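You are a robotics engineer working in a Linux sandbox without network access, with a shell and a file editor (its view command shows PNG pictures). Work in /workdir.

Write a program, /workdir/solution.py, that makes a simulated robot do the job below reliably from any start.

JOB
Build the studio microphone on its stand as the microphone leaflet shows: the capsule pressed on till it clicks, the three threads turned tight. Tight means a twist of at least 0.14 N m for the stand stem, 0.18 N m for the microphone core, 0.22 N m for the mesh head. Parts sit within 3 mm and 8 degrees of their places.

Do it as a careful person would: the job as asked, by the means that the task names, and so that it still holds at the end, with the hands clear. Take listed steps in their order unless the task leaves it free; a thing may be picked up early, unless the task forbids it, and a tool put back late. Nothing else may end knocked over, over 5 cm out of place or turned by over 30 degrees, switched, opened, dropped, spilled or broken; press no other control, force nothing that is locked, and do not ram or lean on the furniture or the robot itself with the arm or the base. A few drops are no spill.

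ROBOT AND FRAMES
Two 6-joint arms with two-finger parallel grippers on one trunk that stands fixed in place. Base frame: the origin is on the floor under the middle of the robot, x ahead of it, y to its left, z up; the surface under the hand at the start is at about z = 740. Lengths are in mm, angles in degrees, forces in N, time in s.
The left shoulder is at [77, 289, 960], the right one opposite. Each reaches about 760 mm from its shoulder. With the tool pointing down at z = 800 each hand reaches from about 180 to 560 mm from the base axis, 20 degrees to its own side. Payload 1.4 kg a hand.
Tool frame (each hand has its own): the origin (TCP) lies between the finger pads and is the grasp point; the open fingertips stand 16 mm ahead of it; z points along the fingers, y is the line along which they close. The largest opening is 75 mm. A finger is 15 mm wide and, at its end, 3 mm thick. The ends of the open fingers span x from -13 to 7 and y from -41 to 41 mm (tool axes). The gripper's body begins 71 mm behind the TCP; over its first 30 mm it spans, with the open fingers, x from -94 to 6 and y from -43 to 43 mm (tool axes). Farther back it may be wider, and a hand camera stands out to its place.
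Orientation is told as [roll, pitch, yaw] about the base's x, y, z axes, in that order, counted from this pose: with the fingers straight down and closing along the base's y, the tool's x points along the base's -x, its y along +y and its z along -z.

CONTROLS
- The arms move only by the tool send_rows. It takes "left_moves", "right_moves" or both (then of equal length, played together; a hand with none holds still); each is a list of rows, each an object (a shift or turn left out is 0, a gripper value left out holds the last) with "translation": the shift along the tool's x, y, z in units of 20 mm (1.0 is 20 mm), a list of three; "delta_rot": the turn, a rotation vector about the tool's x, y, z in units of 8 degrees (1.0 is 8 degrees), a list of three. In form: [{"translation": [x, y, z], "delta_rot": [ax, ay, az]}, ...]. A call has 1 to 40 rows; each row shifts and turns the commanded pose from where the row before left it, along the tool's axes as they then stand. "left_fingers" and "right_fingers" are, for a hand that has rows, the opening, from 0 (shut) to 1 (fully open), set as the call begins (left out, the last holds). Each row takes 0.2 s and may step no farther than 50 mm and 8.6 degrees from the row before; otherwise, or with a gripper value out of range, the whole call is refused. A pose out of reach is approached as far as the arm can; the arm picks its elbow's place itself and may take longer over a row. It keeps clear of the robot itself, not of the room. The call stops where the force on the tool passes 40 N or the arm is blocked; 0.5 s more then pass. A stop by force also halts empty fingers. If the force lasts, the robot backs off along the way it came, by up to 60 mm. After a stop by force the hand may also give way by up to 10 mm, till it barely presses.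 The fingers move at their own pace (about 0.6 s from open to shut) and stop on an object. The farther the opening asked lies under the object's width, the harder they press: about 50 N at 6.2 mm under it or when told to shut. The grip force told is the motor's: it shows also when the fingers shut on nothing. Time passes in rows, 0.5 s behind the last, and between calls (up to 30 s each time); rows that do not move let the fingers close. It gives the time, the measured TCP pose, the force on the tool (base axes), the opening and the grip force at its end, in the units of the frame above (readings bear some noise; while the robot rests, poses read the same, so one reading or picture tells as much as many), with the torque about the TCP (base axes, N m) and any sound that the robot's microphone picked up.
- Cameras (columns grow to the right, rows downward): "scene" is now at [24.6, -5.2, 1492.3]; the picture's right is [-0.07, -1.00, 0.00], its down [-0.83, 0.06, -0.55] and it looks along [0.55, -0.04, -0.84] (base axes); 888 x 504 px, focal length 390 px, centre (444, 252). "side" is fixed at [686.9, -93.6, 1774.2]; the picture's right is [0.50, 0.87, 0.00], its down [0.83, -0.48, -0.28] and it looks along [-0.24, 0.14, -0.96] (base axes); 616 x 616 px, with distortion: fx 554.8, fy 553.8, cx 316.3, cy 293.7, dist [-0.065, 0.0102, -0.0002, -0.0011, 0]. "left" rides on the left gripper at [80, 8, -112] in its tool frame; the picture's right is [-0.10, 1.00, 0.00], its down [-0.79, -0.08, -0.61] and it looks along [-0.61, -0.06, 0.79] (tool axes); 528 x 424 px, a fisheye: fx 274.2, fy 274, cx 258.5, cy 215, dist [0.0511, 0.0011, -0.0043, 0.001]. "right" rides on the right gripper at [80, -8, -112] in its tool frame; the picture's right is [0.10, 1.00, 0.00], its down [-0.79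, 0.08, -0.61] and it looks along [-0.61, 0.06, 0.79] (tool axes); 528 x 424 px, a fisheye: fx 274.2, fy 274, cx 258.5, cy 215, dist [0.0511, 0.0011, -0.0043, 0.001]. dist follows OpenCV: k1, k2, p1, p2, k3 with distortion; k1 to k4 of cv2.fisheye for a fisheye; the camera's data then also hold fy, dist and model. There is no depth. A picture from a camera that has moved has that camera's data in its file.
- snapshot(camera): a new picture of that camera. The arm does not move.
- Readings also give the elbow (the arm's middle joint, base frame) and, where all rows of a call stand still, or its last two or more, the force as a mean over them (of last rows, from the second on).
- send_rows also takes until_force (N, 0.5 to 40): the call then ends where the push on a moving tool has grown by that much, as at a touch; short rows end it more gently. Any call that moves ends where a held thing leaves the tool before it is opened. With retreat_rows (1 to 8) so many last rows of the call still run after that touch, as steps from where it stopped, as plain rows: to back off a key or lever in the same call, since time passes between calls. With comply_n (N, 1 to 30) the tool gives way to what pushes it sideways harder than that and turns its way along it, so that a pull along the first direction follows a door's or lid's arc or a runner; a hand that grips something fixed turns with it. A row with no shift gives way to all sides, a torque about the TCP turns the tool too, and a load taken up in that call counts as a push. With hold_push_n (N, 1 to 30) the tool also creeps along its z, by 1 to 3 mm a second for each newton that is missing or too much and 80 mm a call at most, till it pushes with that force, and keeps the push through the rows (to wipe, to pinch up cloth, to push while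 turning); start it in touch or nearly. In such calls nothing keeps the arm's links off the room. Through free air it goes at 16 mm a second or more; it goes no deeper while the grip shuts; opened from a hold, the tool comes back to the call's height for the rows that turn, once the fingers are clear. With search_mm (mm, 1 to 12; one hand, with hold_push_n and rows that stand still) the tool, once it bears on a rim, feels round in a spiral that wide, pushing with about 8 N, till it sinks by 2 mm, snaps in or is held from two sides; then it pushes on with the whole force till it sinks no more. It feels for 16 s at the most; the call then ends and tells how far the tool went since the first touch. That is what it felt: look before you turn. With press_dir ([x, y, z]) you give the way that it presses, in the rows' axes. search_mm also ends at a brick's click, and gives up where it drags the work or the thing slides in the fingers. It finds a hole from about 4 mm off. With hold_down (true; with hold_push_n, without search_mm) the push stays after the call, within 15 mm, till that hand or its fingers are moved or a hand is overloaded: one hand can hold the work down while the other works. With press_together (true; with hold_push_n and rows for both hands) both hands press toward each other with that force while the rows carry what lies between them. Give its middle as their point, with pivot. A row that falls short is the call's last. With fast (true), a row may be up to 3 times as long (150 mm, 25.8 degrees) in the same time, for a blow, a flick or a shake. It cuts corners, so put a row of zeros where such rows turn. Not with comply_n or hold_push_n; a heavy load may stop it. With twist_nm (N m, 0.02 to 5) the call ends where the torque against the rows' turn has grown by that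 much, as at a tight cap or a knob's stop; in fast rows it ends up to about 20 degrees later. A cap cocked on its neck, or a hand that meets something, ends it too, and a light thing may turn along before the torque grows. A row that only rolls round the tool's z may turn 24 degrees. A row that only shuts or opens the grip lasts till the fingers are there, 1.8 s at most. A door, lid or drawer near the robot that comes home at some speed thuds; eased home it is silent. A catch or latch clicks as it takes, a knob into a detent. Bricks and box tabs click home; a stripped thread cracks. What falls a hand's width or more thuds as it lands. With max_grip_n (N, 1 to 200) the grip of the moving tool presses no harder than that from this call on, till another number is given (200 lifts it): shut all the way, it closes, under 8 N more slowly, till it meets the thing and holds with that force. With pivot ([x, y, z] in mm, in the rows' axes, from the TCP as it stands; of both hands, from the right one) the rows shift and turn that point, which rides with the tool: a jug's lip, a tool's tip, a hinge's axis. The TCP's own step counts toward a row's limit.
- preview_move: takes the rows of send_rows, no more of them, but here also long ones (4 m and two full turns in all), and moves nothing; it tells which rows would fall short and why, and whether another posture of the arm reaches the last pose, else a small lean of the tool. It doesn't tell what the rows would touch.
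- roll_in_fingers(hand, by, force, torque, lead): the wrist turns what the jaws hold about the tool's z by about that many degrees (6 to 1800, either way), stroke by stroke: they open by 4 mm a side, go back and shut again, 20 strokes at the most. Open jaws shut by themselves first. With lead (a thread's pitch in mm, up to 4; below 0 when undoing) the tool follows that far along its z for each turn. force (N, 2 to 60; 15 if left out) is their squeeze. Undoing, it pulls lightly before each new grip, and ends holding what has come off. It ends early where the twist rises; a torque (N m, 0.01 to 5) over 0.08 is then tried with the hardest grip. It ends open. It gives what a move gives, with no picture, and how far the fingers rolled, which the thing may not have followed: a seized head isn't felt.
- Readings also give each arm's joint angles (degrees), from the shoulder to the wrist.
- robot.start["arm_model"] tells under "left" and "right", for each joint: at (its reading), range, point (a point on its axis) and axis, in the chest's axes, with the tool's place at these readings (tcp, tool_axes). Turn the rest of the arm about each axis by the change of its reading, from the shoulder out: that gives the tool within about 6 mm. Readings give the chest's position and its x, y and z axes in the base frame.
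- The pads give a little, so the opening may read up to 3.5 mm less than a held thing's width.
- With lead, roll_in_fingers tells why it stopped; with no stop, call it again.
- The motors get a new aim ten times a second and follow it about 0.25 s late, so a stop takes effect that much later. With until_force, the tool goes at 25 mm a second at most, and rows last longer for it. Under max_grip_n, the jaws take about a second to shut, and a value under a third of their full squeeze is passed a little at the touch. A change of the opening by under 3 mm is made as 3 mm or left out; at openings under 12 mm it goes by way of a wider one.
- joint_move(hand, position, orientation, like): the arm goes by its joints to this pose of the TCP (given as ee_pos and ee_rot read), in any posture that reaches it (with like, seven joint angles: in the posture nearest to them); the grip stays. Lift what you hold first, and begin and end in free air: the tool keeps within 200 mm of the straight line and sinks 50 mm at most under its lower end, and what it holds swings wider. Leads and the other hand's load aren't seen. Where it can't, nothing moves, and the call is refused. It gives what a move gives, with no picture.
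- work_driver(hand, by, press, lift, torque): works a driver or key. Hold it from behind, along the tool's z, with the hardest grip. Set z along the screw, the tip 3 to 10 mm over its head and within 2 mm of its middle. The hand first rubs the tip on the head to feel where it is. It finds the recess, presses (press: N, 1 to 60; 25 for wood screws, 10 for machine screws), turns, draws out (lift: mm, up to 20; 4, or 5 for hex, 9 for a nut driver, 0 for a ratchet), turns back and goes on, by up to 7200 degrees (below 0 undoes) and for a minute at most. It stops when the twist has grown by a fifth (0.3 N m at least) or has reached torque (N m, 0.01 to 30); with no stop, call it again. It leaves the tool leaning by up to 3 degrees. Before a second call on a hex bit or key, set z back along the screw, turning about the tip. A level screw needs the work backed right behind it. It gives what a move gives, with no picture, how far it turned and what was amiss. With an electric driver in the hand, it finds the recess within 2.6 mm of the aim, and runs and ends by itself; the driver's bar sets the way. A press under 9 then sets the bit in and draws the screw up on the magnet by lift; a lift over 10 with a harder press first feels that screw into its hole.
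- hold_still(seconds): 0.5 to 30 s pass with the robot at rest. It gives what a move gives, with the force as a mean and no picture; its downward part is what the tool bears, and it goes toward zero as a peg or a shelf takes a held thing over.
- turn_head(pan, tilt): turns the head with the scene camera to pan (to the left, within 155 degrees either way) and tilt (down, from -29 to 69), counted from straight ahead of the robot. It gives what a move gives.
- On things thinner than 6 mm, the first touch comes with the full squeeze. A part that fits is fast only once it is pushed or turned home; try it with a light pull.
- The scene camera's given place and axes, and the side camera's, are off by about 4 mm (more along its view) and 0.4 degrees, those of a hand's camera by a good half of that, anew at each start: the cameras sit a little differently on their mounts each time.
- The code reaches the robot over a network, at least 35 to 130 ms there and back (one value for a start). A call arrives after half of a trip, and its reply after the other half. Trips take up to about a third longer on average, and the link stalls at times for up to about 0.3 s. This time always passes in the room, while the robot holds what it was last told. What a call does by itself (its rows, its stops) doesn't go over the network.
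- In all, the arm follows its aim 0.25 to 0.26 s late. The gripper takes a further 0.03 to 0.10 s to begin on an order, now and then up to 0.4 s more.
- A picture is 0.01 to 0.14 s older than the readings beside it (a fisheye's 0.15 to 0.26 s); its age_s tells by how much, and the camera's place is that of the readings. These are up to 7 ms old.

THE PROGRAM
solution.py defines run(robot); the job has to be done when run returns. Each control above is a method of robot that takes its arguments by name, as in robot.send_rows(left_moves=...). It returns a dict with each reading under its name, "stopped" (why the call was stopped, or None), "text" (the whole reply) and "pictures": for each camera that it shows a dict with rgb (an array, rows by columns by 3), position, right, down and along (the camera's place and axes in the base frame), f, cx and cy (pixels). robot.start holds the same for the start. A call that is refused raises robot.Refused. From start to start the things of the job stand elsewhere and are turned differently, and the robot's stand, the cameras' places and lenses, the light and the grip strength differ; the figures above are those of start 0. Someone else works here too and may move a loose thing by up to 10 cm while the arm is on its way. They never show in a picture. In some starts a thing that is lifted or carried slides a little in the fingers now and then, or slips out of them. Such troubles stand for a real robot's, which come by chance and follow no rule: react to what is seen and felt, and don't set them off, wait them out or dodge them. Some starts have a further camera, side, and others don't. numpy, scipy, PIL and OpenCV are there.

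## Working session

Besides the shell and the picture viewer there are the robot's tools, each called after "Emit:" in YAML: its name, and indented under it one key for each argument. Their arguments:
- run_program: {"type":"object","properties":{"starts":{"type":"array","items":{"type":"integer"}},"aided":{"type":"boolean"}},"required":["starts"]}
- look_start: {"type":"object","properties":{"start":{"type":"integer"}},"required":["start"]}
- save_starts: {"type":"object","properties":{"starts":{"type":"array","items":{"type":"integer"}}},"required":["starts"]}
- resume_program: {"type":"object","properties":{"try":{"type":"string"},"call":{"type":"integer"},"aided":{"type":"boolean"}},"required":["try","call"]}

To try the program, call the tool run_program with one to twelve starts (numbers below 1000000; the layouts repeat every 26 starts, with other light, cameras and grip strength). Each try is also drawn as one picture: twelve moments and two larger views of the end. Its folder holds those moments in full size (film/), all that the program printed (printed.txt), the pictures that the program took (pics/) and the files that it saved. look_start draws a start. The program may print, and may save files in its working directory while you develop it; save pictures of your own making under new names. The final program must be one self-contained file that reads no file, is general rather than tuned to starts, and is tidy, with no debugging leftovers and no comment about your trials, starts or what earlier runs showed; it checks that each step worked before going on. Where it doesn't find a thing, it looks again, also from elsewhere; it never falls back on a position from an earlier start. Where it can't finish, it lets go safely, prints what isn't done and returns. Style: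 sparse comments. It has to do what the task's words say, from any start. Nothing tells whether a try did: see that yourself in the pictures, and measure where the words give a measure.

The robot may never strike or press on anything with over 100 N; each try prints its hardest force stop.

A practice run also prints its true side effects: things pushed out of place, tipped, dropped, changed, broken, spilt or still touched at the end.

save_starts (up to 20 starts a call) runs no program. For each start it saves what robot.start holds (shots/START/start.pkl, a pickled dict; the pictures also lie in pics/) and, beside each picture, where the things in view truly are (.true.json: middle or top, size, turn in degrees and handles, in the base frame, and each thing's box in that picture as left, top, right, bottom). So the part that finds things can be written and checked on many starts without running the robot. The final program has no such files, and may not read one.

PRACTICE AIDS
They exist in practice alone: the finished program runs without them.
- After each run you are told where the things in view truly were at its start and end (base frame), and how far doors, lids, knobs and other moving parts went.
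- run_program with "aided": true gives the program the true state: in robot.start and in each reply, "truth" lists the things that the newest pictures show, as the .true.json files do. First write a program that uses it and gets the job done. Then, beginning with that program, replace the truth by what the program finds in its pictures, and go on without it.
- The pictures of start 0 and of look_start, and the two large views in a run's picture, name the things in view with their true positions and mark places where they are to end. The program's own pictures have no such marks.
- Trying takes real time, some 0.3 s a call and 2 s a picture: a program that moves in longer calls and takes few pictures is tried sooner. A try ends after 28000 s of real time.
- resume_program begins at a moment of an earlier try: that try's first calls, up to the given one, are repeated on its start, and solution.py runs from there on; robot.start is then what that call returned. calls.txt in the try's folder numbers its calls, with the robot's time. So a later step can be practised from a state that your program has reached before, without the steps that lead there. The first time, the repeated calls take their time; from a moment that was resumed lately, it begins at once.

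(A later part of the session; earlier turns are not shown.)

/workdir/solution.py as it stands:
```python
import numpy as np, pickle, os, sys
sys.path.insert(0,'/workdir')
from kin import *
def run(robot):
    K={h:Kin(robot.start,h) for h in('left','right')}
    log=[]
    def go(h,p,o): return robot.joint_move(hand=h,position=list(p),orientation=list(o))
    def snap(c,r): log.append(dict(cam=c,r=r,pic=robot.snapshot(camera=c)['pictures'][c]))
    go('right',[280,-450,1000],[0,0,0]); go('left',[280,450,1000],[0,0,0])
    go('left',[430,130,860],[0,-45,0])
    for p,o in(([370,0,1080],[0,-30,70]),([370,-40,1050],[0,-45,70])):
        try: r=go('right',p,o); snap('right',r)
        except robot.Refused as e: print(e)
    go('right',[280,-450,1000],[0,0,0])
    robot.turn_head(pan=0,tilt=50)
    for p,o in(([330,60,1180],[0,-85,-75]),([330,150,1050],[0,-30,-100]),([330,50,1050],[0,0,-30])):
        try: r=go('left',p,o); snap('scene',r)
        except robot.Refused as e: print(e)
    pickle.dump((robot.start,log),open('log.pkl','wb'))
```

```bash
cd /workdir; ls; cat src/10_geometry.py
```

```text
__pycache__
build.py
fing.npy
kin.py
mic.py
mont.py
ov.py
pics
runs
shots
solution.py
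src
start0
t1.py
t10.py
t11.py
t2.py
t3.py
t4.py
t5.py
t6.py
t7.py
t8.py
t9.py
vis0.py
"""Builds the studio microphone on its stand.

Lengths are in mm, angles in degrees, poses are 4x4 matrices in the base frame. Every round part
has its origin in the middle of its underside and z along its axis.
"""
import itertools
from collections import namedtuple

import cv2
import numpy as np
from scipy.spatial.transform import Rotation

X, Y, Z = np.eye(3)
TOOL_DOWN = np.diag([-1.0, 1.0, -1.0])


class Trouble(Exception):
    """A step did not work out."""


# ---------------------------------------------------------------- geometry

def norm(v):
    return np.linalg.norm(v, axis=-1)


def unit(v):
    return v / (norm(v)[..., None] + 1e-12)


def dot(a, b):
    return (a * b).sum(-1)


def angle_between(a, b):
    return np.degrees(np.arccos(np.clip(dot(a, b), -1, 1)))


def turn(vector):
    """Rotation matrices for rotation vectors in degrees."""
    v = np.radians(vector)
    return Rotation.from_rotvec(v.reshape(-1, 3)).as_matrix().reshape(v.shape + (3,))


def about(axis, angle):
    return turn(np.multiply.outer(angle, axis))


def turn_vector(R):
    return np.degrees(Rotation.from_matrix(R).as_rotvec())


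def heading(angle):
    return about(Z, angle)[..., 0]


def bearing(v):
    return np.degrees(np.arctan2(v[..., 1], v[..., 0]))


def pose(R=np.eye(3), p=(0, 0, 0)):
    T = np.zeros(np.broadcast_shapes(np.shape(R)[:-2], np.shape(p)[:-1]) + (4, 4))
    T[..., :3, :3], T[..., :3, 3], T[..., 3, 3] = R, p, 1
    return T


def shift(p):
    return pose(p=p)


def rotate(R, v):
    return (R[..., :3, :3] @ np.asarray(v, float)[..., None])[..., 0]


def inverse(T):
    R = np.swapaxes(T[..., :3, :3], -1, -2)
    return pose(R, -rotate(R, T[..., :3, 3]))


def carry(T, points):
    """Points (n, 3) under the poses T (..., 4, 4)."""
    return np.asarray(points) @ np.swapaxes(T[..., :3, :3], -1, -2) + T[..., None, :3, 3]


def nudge(T, step):
    """Shift by step[:3] and turn by step[3:] about the pose's own origin, in the outer axes."""
    return pose(turn(step[..., 3:]) @ T[..., :3, :3], T[..., :3, 3] + step[..., :3])


def step_between(A, B):
    R = B[..., :3, :3] @ np.swapaxes(A[..., :3, :3], -1, -2)
    return np.concatenate([B[..., :3, 3] - A[..., :3, 3], turn_vector(R)], -1)


def swing(point, axis, angle):
    """The motion that turns the world about a line."""
    return shift(point) @ pose(about(axis, angle)) @ shift(-np.asarray(point))


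def axis_pose(origin, axis):
    """A pose with z along axis."""
    z = unit(np.asarray(axis, float))
    x = unit(np.cross(np.where(np.abs(z[..., 2:]) > 0.9, Y, Z), z))
    return pose(np.stack([x, np.cross(z, x), z], -1), origin)


def aim(yaw, pitch, roll=0.0):
    """Tool axes: fingers pitched from straight down toward the heading yaw, rolled about themselves."""
    return about(Z, yaw) @ about(Y, -np.asarray(pitch, float)) @ TOOL_DOWN @ about(Z, roll)


def straight(A, B, mm=10.0, degrees=4.0):
    """Poses from A (left out) to B along a line."""
    step = step_between(A, B)
    n = int(np.ceil(max(norm(step[:3]) / mm, norm(step[3:]) / degrees, 1e-6)))
    return nudge(A, np.outer(np.arange(1, n + 1) / n, step))


def grid(*values):
    return [g.ravel() for g in np.meshgrid(*values, indexing="ij")]


def robust_fit(residuals, x, steps, prior, sigma, weight=1.0, rounds=3):
    """Gauss-Newton with outliers weighed down; residuals takes a batch of parameter vectors."""
    for _ in range(rounds):
        r = residuals(np.vstack([x, x + np.diag(steps)]))
        J, r = ((r[1:] - r[0]) / steps[:, None]).T, r[0]
        w = weight / (sigma * (1 + (r / (2 * sigma)) ** 2)) ** 2
        info = J.T @ (J * w[:, None]) + prior
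        x = x - np.linalg.solve(info, J.T @ (w * r) + prior @ x)
    return x, info


# ---------------------------------------------------------------- kinematics

class Chain:
    """One arm. Its six joints are counted from the pose with the upper arm upright and the tool down."""

    UPPER, FORE, WRIST, TOOL = 264.0, np.array([245.0, 0, 60]), 73.95, np.array([44.0, 0, 166.3])
    LIMITS = np.array([[-140, 140], [-88, 118], [-88, 85], [-178, -2], [-88, 88], [-118, 118]], float)

    def __init__(self, start, side):
        points = np.array(start["arm_model"][side]["point"]) + start["chest position"]
        self.root = np.r_[points[0, :2], points[1, 2]]
        self.neck = norm(points[1] - self.root)

    def links(self, q):
        """Shoulder, elbow, fourth joint, wrist centre, and the tool's pose."""
        base = about(Z, q[..., 0])
        upper, fore, wrist = (base @ about(Y, q[..., 1:k].sum(-1)) for k in (2, 3, 4))
        shoulder = self.root + self.neck * base[..., 0]
        elbow = shoulder + self.UPPER * upper[..., 2]
        fourth = elbow + fore @ self.FORE
        centre = fourth - self.WRIST * wrist[..., 2]
        R = wrist @ about(X, q[..., 4]) @ about(Z, q[..., 5]) @ TOOL_DOWN
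        return shoulder, elbow, fourth, centre, pose(R, centre + R @ self.TOOL)

    def tool(self, q):
        return self.links(q)[4]

    def joints(self, T):
        """Joint angles for the poses T; not a number where the arm is too short."""
        R = T[..., :3, :3]
        w = T[..., :3, 3] - R @ self.TOOL - self.root
        yaw = bearing(w)
        M = about(Z, -yaw) @ R @ TOOL_DOWN
        pitch = np.arctan2(M[..., 0, 2], M[..., 2, 2])
        r = norm(w[..., :2]) - self.neck + self.WRIST * np.sin(pitch)
        h = w[..., 2] + self.WRIST * np.cos(pitch)
        d, a, b = np.hypot(r, h), self.UPPER, norm(self.FORE)
        with np.errstate(invalid="ignore"):
            upper = np.arctan2(r, h) - np.arccos((a * a + d * d - b * b) / (2 * a * d))
            bend = np.pi / 2 - np.arccos((a * a + b * b - d * d) / (2 * a * b))
        fore = bend + np.arctan2(self.FORE[2], self.FORE[0])
        return np.degrees(np.stack([np.radians(yaw), upper, fore, pitch - upper - fore,
                                    -np.arcsin(np.clip(M[..., 1, 2], -1, 1)),
                                    np.arctan2(M[..., 1, 0], M[..., 1, 1])], -1))

    def room(self, q):
        """Degrees left to the nearest joint limit or to the stretched elbow."""
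        room = np.minimum(q - self.LIMITS[:, 0], self.LIMITS[:, 1] - q).min(-1)
        return np.nan_to_num(np.minimum(room, (q[..., 2] + 68) / 2), nan=-90)

    def jacobian(self, q):
        """Tool motion (mm, degrees) per degree of each joint."""
        return step_between(self.tool(q), self.tool(q + 0.01 * np.eye(6))).T / 0.01

    def gravity(self, q):
        """Rough torques (N m) of the arm's weight on its joints."""
        shoulder, elbow, fourth, centre, T = self.links(q)
        hand = T[..., :3, 3] + rotate(T, [-30, 0, -110])
        out = heading(q[..., 0])
        side = np.cross(Z, out)
        on_fourth = 9 * (hand - fourth)
        on_elbow = 9 * (hand - elbow) + 10 * (fourth - elbow)
        on_shoulder = on_elbow + 30 * (elbow - shoulder)
        roll = -9 * dot(hand - centre, side) * np.cos(np.radians(q[..., 1:4].sum(-1)))
        return np.stack([dot(on_shoulder, out), dot(on_elbow, out), dot(on_fourth, out), roll], -1) / 1000
```

```bash
cd /workdir; cat src/20_camera.py; cat src/40_arm.py; cat build.py; cat mont.py; cat ov.py
```

```text
# ---------------------------------------------------------------- cameras

def sample(image, uv):
    flat = np.asarray(uv, np.float32).reshape(-1, 2)
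    n = len(flat)
    rows = np.resize(flat, (max(1, -(-n // 1024)) * 1024, 2)).reshape(-1, 1024, 2)
    out = cv2.remap(image, rows, None, cv2.INTER_LINEAR, borderMode=cv2.BORDER_REPLICATE)
    return out.reshape((-1,) + image.shape[2:])[:n].reshape(uv.shape[:-1] + image.shape[2:])


class View:
    """A picture with its lens and the pose T of its camera (x right, y down, z along)."""

    def __init__(self, picture):
        self.rgb = picture["rgb"].astype(np.float32)
        axes = np.array([picture["right"], picture["down"], picture["along"]]).T
        self.T = pose(Rotation.from_matrix(axes).as_matrix(), picture["position"])
        self.focal = np.array([picture["f"], picture.get("fy", picture["f"])])
        self.centre = np.array([picture["cx"], picture["cy"]]) - 0.5
        self.fisheye = picture["dist"] if picture.get("model") == "fisheye" else None
        self.log = np.log(cv2.GaussianBlur(self.rgb, (0, 0), 0.8) + 6)
        self.green = self.log[..., 1] - self.log[..., 0]
        self.bright = self.log.mean(-1)

    @property
    def eye(self):
        return self.T[:3, 3]

    def _stretch(self, angle):
        k, a = self.fisheye, angle * angle
        return 1 + a * (k[0] + a * (k[1] + a * (k[2] + a * k[3])))

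    def lens(self, q):
        """Pixels of points given in the camera's axes."""
        if self.fisheye is None:
            return q[..., :2] / np.maximum(q[..., 2:], 1e-3) * self.focal + self.centre
        r = np.hypot(q[..., 0], q[..., 1]) + 1e-9
        angle = np.arctan2(r, q[..., 2])
        return q[..., :2] * (angle * self._stretch(angle) / r)[..., None] * self.focal + self.centre

    def pixels(self, points):
        return self.lens((points - self.eye) @ self.T[:3, :3])

    def rays(self, uv):
        xy = (uv - self.centre) / self.focal
        angle = r = norm(xy) + 1e-9
        if self.fisheye is None:
            angle = np.arctan(r)
        else:
            for _ in range(6):
                angle = r / self._stretch(angle)
        return np.concatenate([xy * (np.sin(angle) / r)[..., None], np.cos(angle)[..., None]], -1) @ self.T[:3, :3].T

    def ground(self, uv, z):
        d = self.rays(uv)
        return self.eye + d * ((z - self.eye[2]) / np.minimum(d[..., 2], -1e-3))[..., None]

    def pixel_grid(self):
        h, w = self.green.shape
        return np.stack(np.meshgrid(np.arange(w, dtype=float), np.arange(h, dtype=float)), -1)

    def inside(self, uv, border=5):
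        h, w = self.green.shape
        ok = (uv >= border).all(-1) & (uv[..., 0] < w - border) & (uv[..., 1] < h - border)
        return ok if self.fisheye is None else ok & (norm(uv - self.centre) < 305)

    def across(self, points, tangents, outward):
        """Pixels of edge points, with the picture's directions along and across each edge."""
        uv = self.pixels(points)
        along = unit(self.pixels(points + 0.3 * tangents) - uv)
        normal = along[:, ::-1] * [1, -1]
        return uv, along, normal * np.where(dot(normal, self.pixels(points + 0.3 * outward) - uv) < 0, -1, 1)[:, None]

    @staticmethod
    def profiles(image, uv, along, normal, offsets):
        line = uv[:, None] + offsets[:, None] * normal[:, None]
        return sum(sample(image, line + k * along[:, None]) for k in (-1.5, 0, 1.5)) / 3

    def find_steps(self, image, floor, points, tangents, outward, reach):
        """Where image falls outward by most, from above floor, near each edge point."""
        uv, along, normal = self.across(points, tangents, outward)
        offsets = np.arange(-reach - 2, reach + 2.1, 0.5)
        level = self.profiles(image, uv, along, normal, offsets)
        fall = (level[:, :-8] - level[:, 8:]) * (level[:, :-8] > floor)
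        uv = uv + offsets[4:-4][fall.argmax(1), None] * normal
        colour = self.profiles(self.rgb, uv, along, normal, np.arange(-3, 3.1, 0.25))
        first, last = colour[:, :3].mean(1)[:, None], colour[:, -3:].mean(1)[:, None]
        share = dot(colour - first, last - first) / (dot(last - first, last - first) + 1e-6)
        uv = uv + normal * np.clip(0.25 * (0.5 - np.clip(share, -0.2, 1.2))[:, 3:-3].sum(1), -2, 2)[:, None]
        return uv, normal, (fall.max(1) > 0.1) & self.inside(uv)

    def locate(self, outline, image, floor, covariance):
        """Refines the camera's pose on known edges; gives the step, its covariance and the edges matched."""
        start, prior, step = self.T, np.linalg.inv(covariance), np.zeros(6)
        points = outline()[0]
        seen = points[self.inside(self.pixels(points))]
        if len(seen) < 12:
            return step, covariance, 0
        moved = self.lens(carry(inverse(nudge(start, np.linalg.cholesky(covariance).T)), seen))
        doubt = np.median(np.sqrt(((moved - self.pixels(seen)) ** 2).sum((0, 2))))
        for reach in [r for r in (32, 22, 14, 8) if r < 3 * doubt] + [5, 3, 3]:
            edges = outline()
            uv, normal, ok = self.find_steps(image, floor, *edges, reach)
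            points, uv, normal = edges[0][ok], uv[ok], normal[ok]

            def misses(steps):
                return dot(self.lens(carry(inverse(nudge(start, steps)), points)) - uv, normal)

            step, info = robust_fit(misses, step, np.full(6, 0.01), prior, max(0.3, reach / 5 - 0.3), 0.3)
            self.T = nudge(start, step)
        return step, np.linalg.inv(info), int((np.abs(misses(step)) < 0.8).sum())


# ---------------------------------------------------------------- the work board

TABLE_Z, BOARD_Z = 740.0, 752.0
BOARD_MIDDLE, BOARD_HALF = np.array([-10.0, 0, 0]), np.array([135.0, 310.0])


def polyline(corners, spacing):
    """Points and directions along a chain of corners."""
    points, tangents = [], []
    for a, b in zip(corners, corners[1:]):
        n = max(1, round(norm(b - a) / spacing))
        points.append(a + np.outer((np.arange(n) + 0.5) / n, b - a))
        tangents.append(np.tile(unit(b - a), (n, 1)))
    return np.vstack(points), np.vstack(tangents)


def rectangle(middle, half, spacing):
    signs = np.array([[1, 1, 0], [-1, 1, 0], [-1, -1, 0], [1, -1, 0], [1, 1, 0]])
    points, tangents = polyline(middle + signs * np.r_[half, 0], spacing)
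    return points, tangents, np.cross(tangents, Z)


def green_outline(site, eye):
    """The edges of the board's green top: its rim and the outline of the stand base. site is the base's pose."""
    eye = carry(inverse(site), eye[None])[0]
    edges = [rectangle(BOARD_MIDDLE, BOARD_HALF, 8)]
    out = heading(np.arange(0, 360, 4.0))
    facing = dot(out, eye - 72 * out)
    for part, (r, z, fillet) in ((facing > 15, (67.5, 5.3, 5.3)), (facing < -15, (68.5, 10, 4.4))):
        n = out[part]
        to_eye = eye - r * n - z * Z
        bulge = unit(to_eye[:, 2:] * n - dot(to_eye, n)[:, None] * Z)
        edges.append((r * n + z * Z + fillet * bulge, np.cross(Z, n), -bulge))
    points, tangents, outward = map(np.vstack, zip(*edges))
    return carry(site, points), rotate(site, tangents), rotate(site, outward)


def board_colour(view, site):
    """The board's log colour in this picture, or None where too little of it shows."""
    x, y = grid(np.arange(-135, 120, 8.0), np.arange(-300, 301, 8.0))
    points = carry(site, np.c_[x, y, 0 * x][np.hypot(x, y) > 80])
    uv = view.pixels(points)
    colours = sample(view.log, uv[view.inside(uv)])
    green = colours[:, 1] - colours[:, 0]
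    if len(green) < 30 or np.percentile(green, 90) < 0.1:
        return None
    colours = colours[green > np.percentile(green, 90) - 0.08]
    return np.median(colours - colours.mean(1)[:, None], 0) + np.percentile(colours.mean(1), 65)


def locate_on_board(view, site, covariance):
    colour = board_colour(view, site)
    if colour is None:
        return np.zeros(6), covariance, 0
    return view.locate(lambda: green_outline(site, view.eye), view.green, colour[1] - colour[0] - 0.16, covariance)


def find_site(view):
    """The stand base's pose from the head camera's picture of the green board, or None."""
    place = view.ground(view.pixel_grid(), BOARD_Z)
    near = (np.abs(place[..., 0] - 500) < 350) & (np.abs(place[..., 1]) < 650)
    green = cv2.medianBlur(view.green, 5)
    mask = near & (green > np.percentile(green[near], 95) - 0.13)
    count, labels, stats, _ = cv2.connectedComponentsWithStats(
        cv2.morphologyEx(mask.astype(np.uint8), cv2.MORPH_OPEN, np.ones((3, 3))))
    if count < 2:
        return None
    board = place[labels == 1 + stats[1:, cv2.CC_STAT_AREA].argmax()]
    middle, size, yaw = cv2.minAreaRect(board[:, :2].astype(np.float32))
    if np.abs(np.sort(size) - 2 * BOARD_HALF).max() > 45:
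        return None
    yaw = (yaw + (90 if size[0] > size[1] else 0) + 90) % 180 - 90
    site = pose(about(Z, yaw), [*middle, BOARD_Z]) @ shift(-BOARD_MIDDLE)
    told = view.T
    if locate_on_board(view, site, np.diag([8, 8, 5, 0.4, 0.4, 1.0]) ** 2)[2] < 120:
        return None
    error = told @ inverse(view.T) @ site
    view.T = told
    return pose(about(Z, bearing(error[:3, 0])), [*error[:2, 3], BOARD_Z])


# ---------------------------------------------------------------- arms

FINGER_RIDGE = np.array([[5.8, 3.5, 12], [5.8, 4.2, 7.5], [5.8, 5.3, 0.7], [5.8, 7.7, -12.2], [5.8, 9.5, -17.4],
                         [5.8, 13.7, -27], [5.8, 17.2, -35.8], [5.8, 21.9, -47]])
FINGER_BACK = np.array([[-3, 0.3, 15.2], [-8.1, 0.3, 13.2], [-13.5, 0.3, 7.3], [-21.7, 0.45, -1.6], [-28.7, 0.9, -11],
                        [-36.3, 1.4, -19.9]])
CAMERA_PLACE = np.array([79.5, 7.8, -111.9])
CAMERA_AXES = np.array([[-0.0976, -0.7872, -0.609], [0.9952, -0.0771, -0.0598], [0.0001, -0.6119, 0.791]])


def finger_outline(opening):
    edges = []
    for sign in (1, -1):
        for line, outward in ((FINGER_RIDGE, sign * Y), (FINGER_BACK, Z - 3 * sign * Y)):
            points, tangents = polyline((line + [0, opening / 2, 0]) * [1, sign, 1], 3)
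            edges.append((points, tangents, np.tile(unit(outward), (len(points), 1))))
    return tuple(map(np.vstack, zip(*edges)))


class Calibration:
    """How the hand and its camera truly lie for given readings, as a Kalman filter fed by pictures."""

    OFFSET, ROOT, SAG, MOUNT, LOCAL = slice(0, 6), slice(6, 9), slice(9, 13), slice(13, 19), slice(19, 25)
    SPREAD = np.r_[1, 1, 1, 1.8, 1.8, 2, 7, 7, 5, 0.05, 0.1, 0.3, 0.3, 2.2, 2.2, 2.2, 0.3, 0.3, 0.3,
                   0.8, 0.8, 1.0, 0.2, 0.2, 0.25]
    PLAY = 0.12

    def __init__(self, chain, side):
        self.chain = chain
        self.x = np.zeros(len(self.SPREAD))
        self.x[self.SAG] = 0.02, 0.1, 0.1, 0
        self.P = np.diag(self.SPREAD ** 2)
        self.slack = 0.0
        mirror = np.array([1, 1 if side == "left" else -1, 1])
        axes = mirror[:, None] * CAMERA_AXES * [mirror[1], 1, 1]
        self.nominal_mount = pose(Rotation.from_matrix(axes).as_matrix(), CAMERA_PLACE * mirror)

    def _bend(self, q, x):
        bend = x[..., self.OFFSET].copy() + 0 * q
        bend[..., 0] -= self.slack
        bend[..., 1:5] += x[..., self.SAG] * self.chain.gravity(q)
        return bend

    def tool(self, q, x=None):
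        x = self.x if x is None else x
        return nudge(shift(x[..., self.ROOT]) @ self.chain.tool(q + self._bend(q, x)), x[..., self.LOCAL])

    def joints(self, T):
        """The readings at which the tool truly has the poses T."""
        true = self.chain.joints(shift(-self.x[self.ROOT]) @ nudge(T, -self.x[self.LOCAL]))
        return true - self._bend(np.nan_to_num(true) - self.x[self.OFFSET], self.x)

    def mount(self, x=None):
        return nudge(self.nominal_mount, (self.x if x is None else x)[..., self.MOUNT])

    def moved(self, change):
        self.slack = np.clip(self.slack + change[0], -self.PLAY, self.PLAY)
        keep = np.ones(len(self.x))
        keep[self.LOCAL] = np.exp(-norm(change) / 40 - 0.02)
        self.x *= keep
        self.P = self.P * np.outer(keep, keep) + np.diag((1 - keep ** 2) * self.SPREAD ** 2)

    def _learn(self, view, camera, locate, least):
        view.T = camera(self.x)
        J = step_between(view.T, camera(self.x + 0.01 * np.eye(len(self.x)))).T / 0.01
        before = J @ self.P @ J.T
        step, after, matched = locate(before)
        good = matched >= least and step @ np.linalg.solve(before, step) < 40
        if good:
            gain = self.P @ J.T @ np.linalg.inv(before)
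            self.x = self.x + gain @ step
            self.P = self.P - gain @ (before - after) @ gain.T
        view.T = camera(self.x)
        return good

    def learn_mount(self, view, opening):
        return self._learn(view, self.mount, lambda spread: view.locate(
            lambda: finger_outline(opening), -view.bright, -np.inf, spread), 45)

    def learn_place(self, view, q, site):
        return self._learn(view, lambda x: self.tool(q, x) @ self.mount(x),
                           lambda spread: locate_on_board(view, site, spread), 30)


class Arm:
    """One arm with its hand. Poses handed in and out are true ones; the calibration stands between."""

    def __init__(self, robot, side):
        self.robot, self.side = robot, side
        self.chain = Chain(robot.start, side)
        self.model = Calibration(self.chain, side)
        self.q = None
        self.read(robot.start)
        self.command = self.q.copy()

    def read(self, reply):
        side = self.side
        R = Rotation.from_euler("xyz", reply[side + "_ee_rot"], degrees=True).as_matrix() @ TOOL_DOWN
        q = self.chain.joints(pose(R, reply[side + "_ee_pos"]))
        if self.q is not None:
            self.model.moved(q - self.q)
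        self.q, self.reply = q, reply
        self.opening = reply[side + "_gripper_width"]
        self.force = np.array(reply[side + "_wrist_force"])
        self.torque = np.array(reply[side + "_moment"])

    @property
    def pose(self):
        return self.model.tool(self.q)

    def run(self, commands, opening=None, **options):
        """Plays joint commands, one a row. False where the robot cut them short."""
        commands = np.array(commands)
        if np.isnan(commands).any():
            raise Trouble("a pose is out of reach")
        if opening is not None:
            options[self.side + "_fingers"] = float(np.clip(opening / 75, 0, 1))
        for first in range(0, len(commands), 40):
            chunk = np.vstack([self.command, commands[first:first + 40]])
            poses = self.chain.tool(chunk)
            steps = inverse(poses[:-1]) @ poses[1:]
            rows = [{"translation": (D[:3, 3] / 20).tolist(), "delta_rot": (turn_vector(D[:3, :3]) / 8).tolist()}
                    for D in steps]
            self.read(self.robot.send_rows(**{self.side + "_moves": rows}, **options))
            self.command = chunk[-1]
            if self.reply["stopped"] or any(key.startswith(self.side + " hand out of reach") for key in self.reply):
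                self.command = self.q.copy()
                return False
        return True

    def follow(self, waypoints, speed=1.0, **options):
        """Moves through joint waypoints, easing in and out."""
        q = np.vstack([self.command, waypoints])
        if np.isnan(q).any():
            raise Trouble("a pose is out of reach")
        q = np.vstack([np.linspace(a, b, int(np.abs(b - a).max()) + 2)[1:] for a, b in zip(q, q[1:])])
        q = np.vstack([self.command, q])
        poses = self.chain.tool(q)
        steps = step_between(poses[:-1], poses[1:])
        cost = np.max([norm(steps[:, :3]) / 38, norm(steps[:, 3:]) / 7.5, np.abs(np.diff(q, axis=0)).max(1) / 9], 0)
        time = np.r_[0, np.cumsum(cost / speed + 1e-9)]
        n = int(np.ceil(time[-1] + min(2, 2 * time[-1])))
        pace = np.minimum(1, np.minimum(np.arange(1, n + 1), np.arange(n, 0, -1)) / 2.9)
        at = np.cumsum(pace) / pace.sum() * time[-1]
        return self.run(np.array([np.interp(at, time, joint) for joint in q.T]).T, **options)

    def line(self, target, speed=1.0, **options):
        return self.follow(self.model.joints(straight(self.pose, target)), speed, **options)

    def settle(self, target, within=0.8, rounds=4):
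        """Trims the command till the readings show the tool at the target."""
        for _ in range(rounds):
            miss = step_between(self.pose, target)
            if norm(miss[:3]) < within and norm(miss[3:]) < within:
                break
            wanted = self.model.joints(target)
            self.follow([wanted + np.clip(self.command - self.q, -1.5, 1.5)], 0.5)

    def fingers(self, opening, **options):
        rows = 1 + int(abs(opening - self.opening) / 15)
        return self.run([self.command] * rows, opening, **options)

    def snapshot(self):
        view = View(self.robot.snapshot(camera=self.side)["pictures"][self.side])
        view.T = self.pose @ self.model.mount()
        return view
import glob,sys
s=''.join(open(f).read() for f in sorted(glob.glob('/workdir/src/*.py')))
open('/workdir/mic.py','w').write(s)
if len(sys.argv)>1: open('/workdir/solution.py','w').write(s)
import cv2,numpy as np,glob,sys,os
def mont(files,out,cols=3,sc=1.2,flip=True,crop=None):
    ims=[]
    for f in files:
        im=cv2.imread(f)
        if flip and ('left' in f or 'right' in f): im=im[::-1,::-1]
        if crop: im=im[crop[1]:crop[3],crop[0]:crop[2]]
        im=cv2.resize(im,None,fx=sc,fy=sc,interpolation=cv2.INTER_CUBIC)
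        cv2.putText(im,os.path.basename(f)[:-4],(4,14),0,.5,(0,255,255),1); ims.append(im)
    h=max(i.shape[0] for i in ims); w=max(i.shape[1] for i in ims)
    ims=[np.pad(i,((0,h-i.shape[0]),(0,w-i.shape[1]),(0,0))) for i in ims]
    while len(ims)%cols: ims.append(np.zeros_like(ims[0]))
    cv2.imwrite(out,np.vstack([np.hstack(ims[i:i+cols]) for i in range(0,len(ims),cols)]))
def zoom(items,out,cols=3,size=600,gain=1.0):
    ims=[]
    for f,(x,y,w) in items:
        im=cv2.imread(f)
        if 'left' in f or 'right' in f: im=im[::-1,::-1]
        im=cv2.getRectSubPix(np.ascontiguousarray(im),(w,w),(x,y))
        im=cv2.resize(im,(size,size),interpolation=cv2.INTER_CUBIC)
        im=(255*(im/255.)**(1/gain)).astype(np.uint8)
        cv2.putText(im,os.path.basename(f)[:-4],(4,14),0,.5,(0,255,255),1); ims.append(im)
    while len(ims)%cols: ims.append(np.zeros_like(ims[0]))
    cv2.imwrite(out,np.vstack([np.hstack(ims[i:i+cols]) for i in range(0,len(ims),cols)]))
import json,glob,pickle,numpy as np,cv2
for s in range(26):
    th={}
    for f in glob.glob(f'shots/{s}/pics/*.true.json'):
        for t in json.load(open(f))['things']:
            th[t['name']]=t
    st=pickle.load(open(f'shots/{s}/start.pkl','rb'))
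    print('==',s,list(st['pictures']),st['left_ee_pos'],st['right_ee_pos'],st['chest position'],st['head pan, tilt'])
    for n in ['microphone work board','microphone stand base','stand stem','rubber damper','microphone core','microphone capsule','microphone sleeve','trim ring','mesh head','pop shield']:
        t=th.pop(n,None)
        if t: print('  %-22s'%n,[int(x) for x in t['centre']],[int(x) for x in t['size']],t['yaw'],t['tilt'])
        else: print('  ',n,'--')
    print('   other:',list(th))
```

View /workdir/start0/pics/000_scene.png

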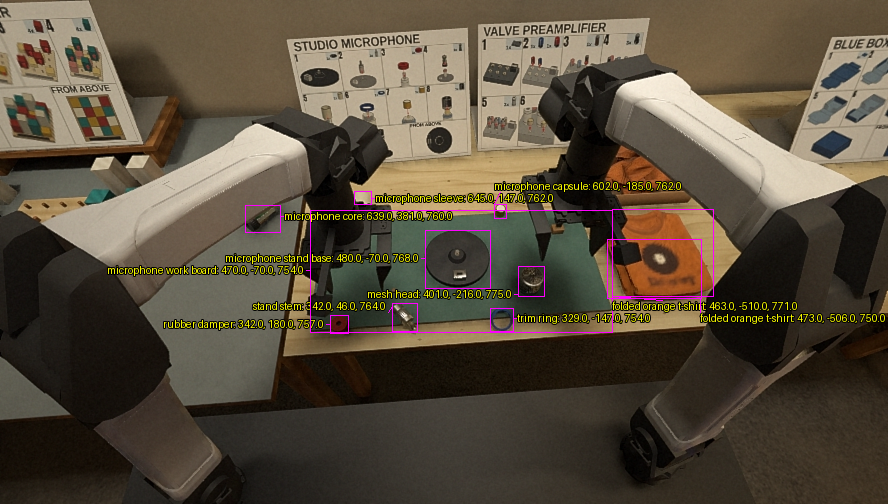

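```bash
cd /workdir; cat solution.py; cat t11.py; python3 ov.py | head -120; ls pics runs; cat shots/0/pics/000_scene.true.json | head -60
```

```text
import numpy as np, pickle, os, sys
sys.path.insert(0,'/workdir')
from kin import *
def run(robot):
    K={h:Kin(robot.start,h) for h in('left','right')}
    log=[]
    def go(h,p,o): return robot.joint_move(hand=h,position=list(p),orientation=list(o))
    def snap(c,r): log.append(dict(cam=c,r=r,pic=robot.snapshot(camera=c)['pictures'][c]))
    go('right',[280,-450,1000],[0,0,0]); go('left',[280,450,1000],[0,0,0])
    go('left',[430,130,860],[0,-45,0])
    for p,o in(([370,0,1080],[0,-30,70]),([370,-40,1050],[0,-45,70])):
        try: r=go('right',p,o); snap('right',r)
        except robot.Refused as e: print(e)
    go('right',[280,-450,1000],[0,0,0])
    robot.turn_head(pan=0,tilt=50)
    for p,o in(([330,60,1180],[0,-85,-75]),([330,150,1050],[0,-30,-100]),([330,50,1050],[0,0,-30])):
        try: r=go('left',p,o); snap('scene',r)
        except robot.Refused as e: print(e)
    pickle.dump((robot.start,log),open('log.pkl','wb'))
from mic import *
import pickle,time
np.set_printoptions(precision=2,suppress=True,linewidth=200)
class Rb: pass
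for run in (1,12,21):
    st,log=pickle.load(open(f'/workdir/runs/007_start{run}/log.pkl','rb'))
    v=View(log[0]['pic']); t=time.time(); site=find_site(v); print(site[:3,3]-log[0]['B'],bearing(site[:3,0]),time.time()-t)
    rb=Rb(); rb.start=st
    for h in('left','right'):
        A=Arm(rb,h); out=[]
        for l in log[1:]:
            if l['h']!=h: continue
            A.read(l['r']); v=View(l['pic'])
            A.model.slack=np.clip(A.chain.joints(pose(l['cmd'][1],l['cmd'][0]))[0]-A.q[0],-.12,.12)
            g1=A.model.learn_mount(v,A.opening); T0=A.pose; g2=A.model.learn_place(v,A.q,site); d=step_between(T0,A.pose)
            out.append(np.r_[d,g1,g2])
            assert np.abs(A.model.joints(A.pose)-A.q).max()<.03
        out=np.array(out); print(h,out[:,6:].sum(0),norm(out[:,:3]).round(1),np.sqrt((out[6:,:6]**2).mean(0)),'\n  ',A.model.x[:19])
== 0 ['scene', 'right', 'left', 'side'] [314.1, 110.8, 970.8] [330.1, -216.0, 1001.4] [0.0, 0.2, 960.1] [-4.2, 56.9]
  microphone work board  [470, -70, 754] [620, 270, 28] -90.0 0
  microphone stand base  [480, -70, 768] [144, 144, 33] -90.0 0
  stand stem             [342, 46, 764] [24, 24, 62] -54.0 90
  rubber damper          [342, 180, 757] [34, 34, 10] 69.0 0
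  microphone core        [639, 381, 760] [44, 44, 91] 52.0 94
  microphone capsule     [602, -185, 762] [25, 25, 20] 67.0 0
  microphone sleeve      [645, 147, 762] [44, 44, 48] 88.0 90
  trim ring              [329, -147, 754] [46, 46, 9] -128.0 27
  mesh head              [401, -216, 775] [45, 45, 46] 12.0 0
  pop shield             [542, -310, 852] [74, 8, 200] -90.0 1
   other: ['folded orange t-shirt']
== 1 ['scene', 'right', 'left', 'side'] [332.1, 213.9, 970.1] [266.1, -64.6, 970.2] [0.1, -0.1, 960.0] [-1.4, 59.0]
  microphone work board  [470, 30, 754] [620, 270, 28] -90.0 0
  microphone stand base  [480, 30, 768] [144, 144, 33] -90.0 0
  stand stem             [359, 262, 764] [24, 24, 62] -78.0 90
  rubber damper          [602, 307, 757] [34, 34, 10] 0.0 0
  microphone core        [324, 148, 768] [44, 44, 91] 121.0 79
  microphone capsule     [521, 136, 762] [25, 25, 20] 82.0 0
  microphone sleeve      [492, 208, 776] [44, 44, 48] -105.0 0
  trim ring              [332, -171, 755] [46, 46, 9] -98.0 31
  mesh head              [600, -11, 775] [45, 45, 46] -84.0 0
  pop shield             [542, -210, 852] [74, 8, 200] -90.0 1
   other: ['folded orange t-shirt']
== 2 ['scene', 'right', 'left', 'side'] [289.3, 311.2, 970.6] [269.8, -44.4, 995.3] [-0.0, -0.1, 960.2] [3.3, 60.4]
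  microphone work board  [420, 30, 754] [620, 270, 28] -90.0 0
  microphone stand base  [430, 30, 768] [144, 144, 33] -90.0 0
  stand stem             [309, 363, 752] [24, 24, 62] 116.0 90
  rubber damper          [277, 265, 753] [34, 34, 10] -80.0 32
  microphone core        [400, 325, 770] [44, 44, 91] -153.0 90
  microphone capsule     [472, 147, 762] [25, 25, 20] 98.0 0
  microphone sleeve      [502, 330, 776] [44, 44, 48] -23.0 0
  trim ring              [289, -205, 756] [46, 46, 9] 144.0 0
  mesh head              [511, -129, 775] [45, 45, 46] 101.0 0
  pop shield             [492, -210, 852] [74, 8, 200] -90.0 1
   other: ['folded orange t-shirt']
== 3 ['scene', 'right', 'left', 'side'] [360.8, 225.2, 970.5] [314.5, -101.5, 970.3] [0.1, 0.1, 960.2] [0.7, 52.7]
  microphone work board  [520, 30, 754] [620, 270, 28] -90.0 0
  microphone stand base  [530, 30, 768] [144, 144, 33] -90.0 0
  stand stem             [499, 363, 752] [24, 24, 62] 108.0 90
  rubber damper          [518, 292, 757] [34, 34, 10] 176.0 0
  microphone core        [421, 284, 772] [44, 44, 91] -14.0 94
  microphone capsule     [439, -88, 762] [25, 25, 20] -124.0 0
  microphone sleeve      [408, 30, 776] [44, 44, 48] -56.0 0
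  trim ring              [411, -249, 756] [46, 46, 9] 107.0 0
  mesh head              [704, -128, 762] [45, 45, 46] 93.0 90
  pop shield             [592, -210, 852] [74, 8, 200] -90.0 1
   other: ['folded orange t-shirt']
== 4 ['scene', 'right', 'left', 'side'] [304.9, 134.3, 1010.3] [314.4, -114.0, 971.2] [-0.2, -0.3, 960.1] [-2.0, 57.2]
  microphone work board  [470, 30, 754] [620, 270, 28] -90.0 0
  microphone stand base  [480, 30, 768] [144, 144, 33] -90.0 0
  stand stem             [455, 153, 764] [24, 24, 62] -92.0 90
  rubber damper          [330, 138, 754] [34, 34, 10] -80.0 39
  microphone core        [621, 298, 766] [44, 44, 91] 2.0 104
  microphone capsule     [399, -157, 762] [25, 25, 20] -107.0 0
  microphone sleeve      [414, 209, 776] [44, 44, 48] -97.0 0
  trim ring              [349, -77, 756] [46, 46, 9] 156.0 0
  mesh head              [488, -82, 775] [45, 45, 46] 95.0 0
  pop shield             [542, -210, 852] [74, 8, 200] -90.0 1
   other: ['folded orange t-shirt']
== 5 ['scene', 'right', 'left', 'side'] [273.5, 16.5, 971.3] [279.8, -277.8, 970.6] [-0.1, -0.0, 960.1] [-10.1, 56.9]
  microphone work board  [470, -70, 754] [620, 270, 28] -90.0 0
  microphone stand base  [480, -70, 768] [144, 144, 33] -90.0 0
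  stand stem             [380, -96, 764] [24, 24, 62] -50.0 90
  rubber damper          [336, 171, 757] [34, 34, 10] 116.0 0
  microphone core        [483, -266, 772] [44, 44, 91] 124.0 94
  microphone capsule     [424, -237, 762] [25, 25, 20] 31.0 0
  microphone sleeve      [646, 93, 761] [44, 44, 48] 94.0 90
  trim ring              [385, -354, 756] [46, 46, 9] -176.0 0
  mesh head              [571, -201, 775] [45, 45, 46] -164.0 0
  pop shield             [542, -310, 852] [74, 8, 200] -90.0 1
   other: ['folded orange t-shirt']
== 6 ['scene', 'right', 'left', 'side'] [333.1, 213.7, 970.5] [266.6, -70.5, 1023.1] [-0.1, 0.1, 960.0] [-1.5, 58.2]
  microphone work board  [420, 30, 754] [620, 270, 28] -90.0 0
  microphone stand base  [430, 30, 768] [144, 144, 33] -90.0 0
  stand stem             [434, 253, 764] [24, 24, 62] -90.0 90
  rubber damper          [497, 349, 753] [34, 34, 10] -62.0 29
  microphone core        [541, 205, 771] [44, 44, 91] 80.0 94
  microphone capsule     [515, -136, 762] [25, 25, 20] -27.0 0
  microphone sleeve      [363, 290, 776] [44, 44, 48] 0.0 0
  trim ring              [444, -242, 756] [46, 46, 9] 157.0 0
  mesh head              [549, 7, 775] [45, 45, 46] -93.0 0
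  pop shield             [492, -210, 852] [74, 8, 200] -90.0 1
   other: []
== 7 ['scene', 'right', 'left', 'side'] [302.9, 141.5, 970.3] [261.1, -459.9, 1016.7] [-0.1, -0.3, 960.0] [12.6, 54.3]
  microphone work board  [420, -20, 754] [620, 270, 28] -90.0 0
  microphone stand base  [430, -20, 768] [144, 144, 33] -90.0 0
  stand stem             [387, 327, 752] [24, 24, 62] -137.0 90
  rubber damper          [423, 175, 757] [34, 34, 10] 180.0 0
  microphone core        [317, 87, 772] [44, 44, 91] -46.0 94
  microphone capsule     [533, -144, 762] [25, 25, 20] 151.0 0
  microphone sleeve      [485, 122, 776] [44, 44, 48] -148.0 0
  trim ring              [538, -298, 756] [46, 46, 9] -80.0 0
  mesh head              [549, -35, 775] [45, 45, 46] -69.0 0
  pop shield             [492, -260, 852] [74, 8, 200] -90.0 1
   other: ['folded orange t-shirt', 'earplug case']
== 8 ['scene', 'right', 'left', 'side'] [327.2, 221.2, 998.9] [277.2, -442.7, 1010.7] [-0.2, 0.1, 960.0] [13.6, 53.0]
  microphone work board  [470, 30, 754] [620, 270, 28] -90.0 0
  microphone stand base  [480, 30, 768] [144, 144, 33] -90.0 0
  stand stem             [432, 315, 764] [24, 24, 62] -89.0 90
  rubber damper          [344, 169, 757] [34, 34, 10] 58.0 0
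  microphone core        [597, 173, 770] [44, 44, 91] -53.0 90
  microphone capsule     [602, -62, 762] [25, 25, 20] -110.0 0
  microphone sleeve      [469, 253, 776] [44, 44, 48] 116.0 0
  trim ring              [381, -241, 756] [46, 46, 9] -4.0 0
  mesh head              [599, -144, 775] [45, 45, 46] -135.0 0
  pop shield             [542, -210, 852] [74, 8, 200] -90.0 1
   other: ['folded orange t-shirt', 'earplug case']
== 9 ['scene', 'right', 'left', 'side'] [322.9, 229.0, 970.0] [267.5, -45.1, 970.1] [0.2, -0.0, 960.0] [12.5, 56.4]
  microphone work board  [520, 80, 754] [620, 270, 28] -90.0 0
  microphone stand base  [530, 80, 768] [144, 144, 33] -90.0 0
  stand stem             [605, 393, 764] [24, 24, 62] -176.0 90
  rubber damper          [431, 344, 757] [34, 34, 10] 2.0 0
  microphone core        [497, 378, 771] [44, 44, 91] 175.0 95
  microphone capsule     [465, -84, 762] [25, 25, 20] 39.0 0
  microphone sleeve      [403, 181, 776] [44, 44, 48] 84.0 0
  trim ring              [399, 8, 756] [46, 46, 9] 44.0 0
  mesh head              [651, 192, 775] [45, 45, 46] -177.0 0
  pop shield             [592, -160, 852] [74, 8, 200] -90.0 1
   other: []
pics:
a.png
b.png
ov0.png
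ov12.png
ov18.png
ov24.png
ov6.png

runs:
003_start0
004_start0
005_start2
006_start2
007_start1
007_start12
007_start21
008_start11
008_start2
008_start3
008_start4
008_start6
008_start7
008_start8
008_start9
009_start6
{"time_s": 0.0, "things": [{"name": "rubber damper", "centre": [342.0, 180.0, 757.0], "size": [34.0, 34.0, 10.0], "yaw": 69.0, "tilt": 0, "foot_top_z": [752.0, 762.0], "box": [330, 315, 348, 333]}, {"name": "microphone sleeve", "centre": [645.0, 147.0, 762.0], "size": [44.0, 44.0, 48.0], "yaw": 88.0, "tilt": 90, "foot_top_z": [732.0, 792.0], "box": [354, 191, 371, 204]}, {"name": "trim ring", "centre": [329.0, -147.0, 754.0], "size": [46.0, 46.0, 9.0], "yaw": -128.0, "tilt": 27, "foot_top_z": [736.0, 773.0], "box": [490, 308, 513, 331]}, {"name": "pop shield", "centre": [542.0, -310.0, 852.0], "size": [74.0, 8.0, 200.0], "yaw": -90.0, "tilt": 1, "foot_top_z": [752.0, 952.0]}, {"name": "stand stem", "centre": [342.0, 46.0, 764.0], "size": [24.0, 24.0, 62.0], "yaw": -54.0, "tilt": 90, "foot_top_z": [749.0, 778.0], "box": [392, 303, 417, 331]}, {"name": "microphone core", "centre": [639.0, 381.0, 760.0], "size": [44.0, 44.0, 91.0], "yaw": 52.0, "tilt": 94, "foot_top_z": [731.0, 790.0], "box": [245, 205, 280, 232]}, {"name": "microphone capsule", "centre": [602.0, -185.0, 762.0], "size": [25.0, 25.0, 20.0], "yaw": 67.0, "tilt": 0, "foot_top_z": [752.0, 772.0], "box": [494, 204, 506, 218]}, {"name": "mesh head", "centre": [401.0, -216.0, 775.0], "size": [45.0, 45.0, 46.0], "yaw": 12.0, "tilt": 0, "foot_top_z": [752.0, 798.0], "box": [518, 266, 544, 296]}, {"name": "microphone stand base", "centre": [480.0, -70.0, 768.0], "size": [144.0, 144.0, 33.0], "yaw": -90.0, "tilt": 0, "foot_top_z": [752.0, 785.0], "box": [425, 230, 490, 288]}, {"name": "microphone work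 board", "centre": [470.0, -70.0, 754.0], "size": [620.0, 270.0, 28.0], "yaw": -90.0, "tilt": 0, "foot_top_z": [740.0, 768.0], "box": [310, 210, 612, 332]}, {"name": "folded orange t-shirt", "centre": [463.0, -510.0, 771.0], "size": [189.0, 229.0, 21.0], "yaw": -89.0, "tilt": 0, "foot_top_z": [761.0, 782.0], "box": [612, 209, 713, 296]}, {"name": "folded orange t-shirt", "centre": [473.0, -506.0, 750.0], "size": [189.0, 229.0, 21.0], "yaw": -91.0, "tilt": 0, "foot_top_z": [738.0, 762.0], "box": [607, 239, 701, 298]}]}Traceback (most recent call last):
  File "/workdir/ov.py", line 11, in <module>
    if t: print('  %-22s'%n,[int(x) for x in t['centre']],[int(x) for x in t['size']],t['yaw'],t['tilt'])
          ~~~~~^^^^^^^^^^^^^^^^^^^^^^^^^^^^^^^^^^^^^^^^^^^^^^^^^^^^^^^^^^^^^^^^^^^^^^^^^^^^^^^^^^^^^^^^^^
BrokenPipeError: [Errno 32] Broken pipe
```

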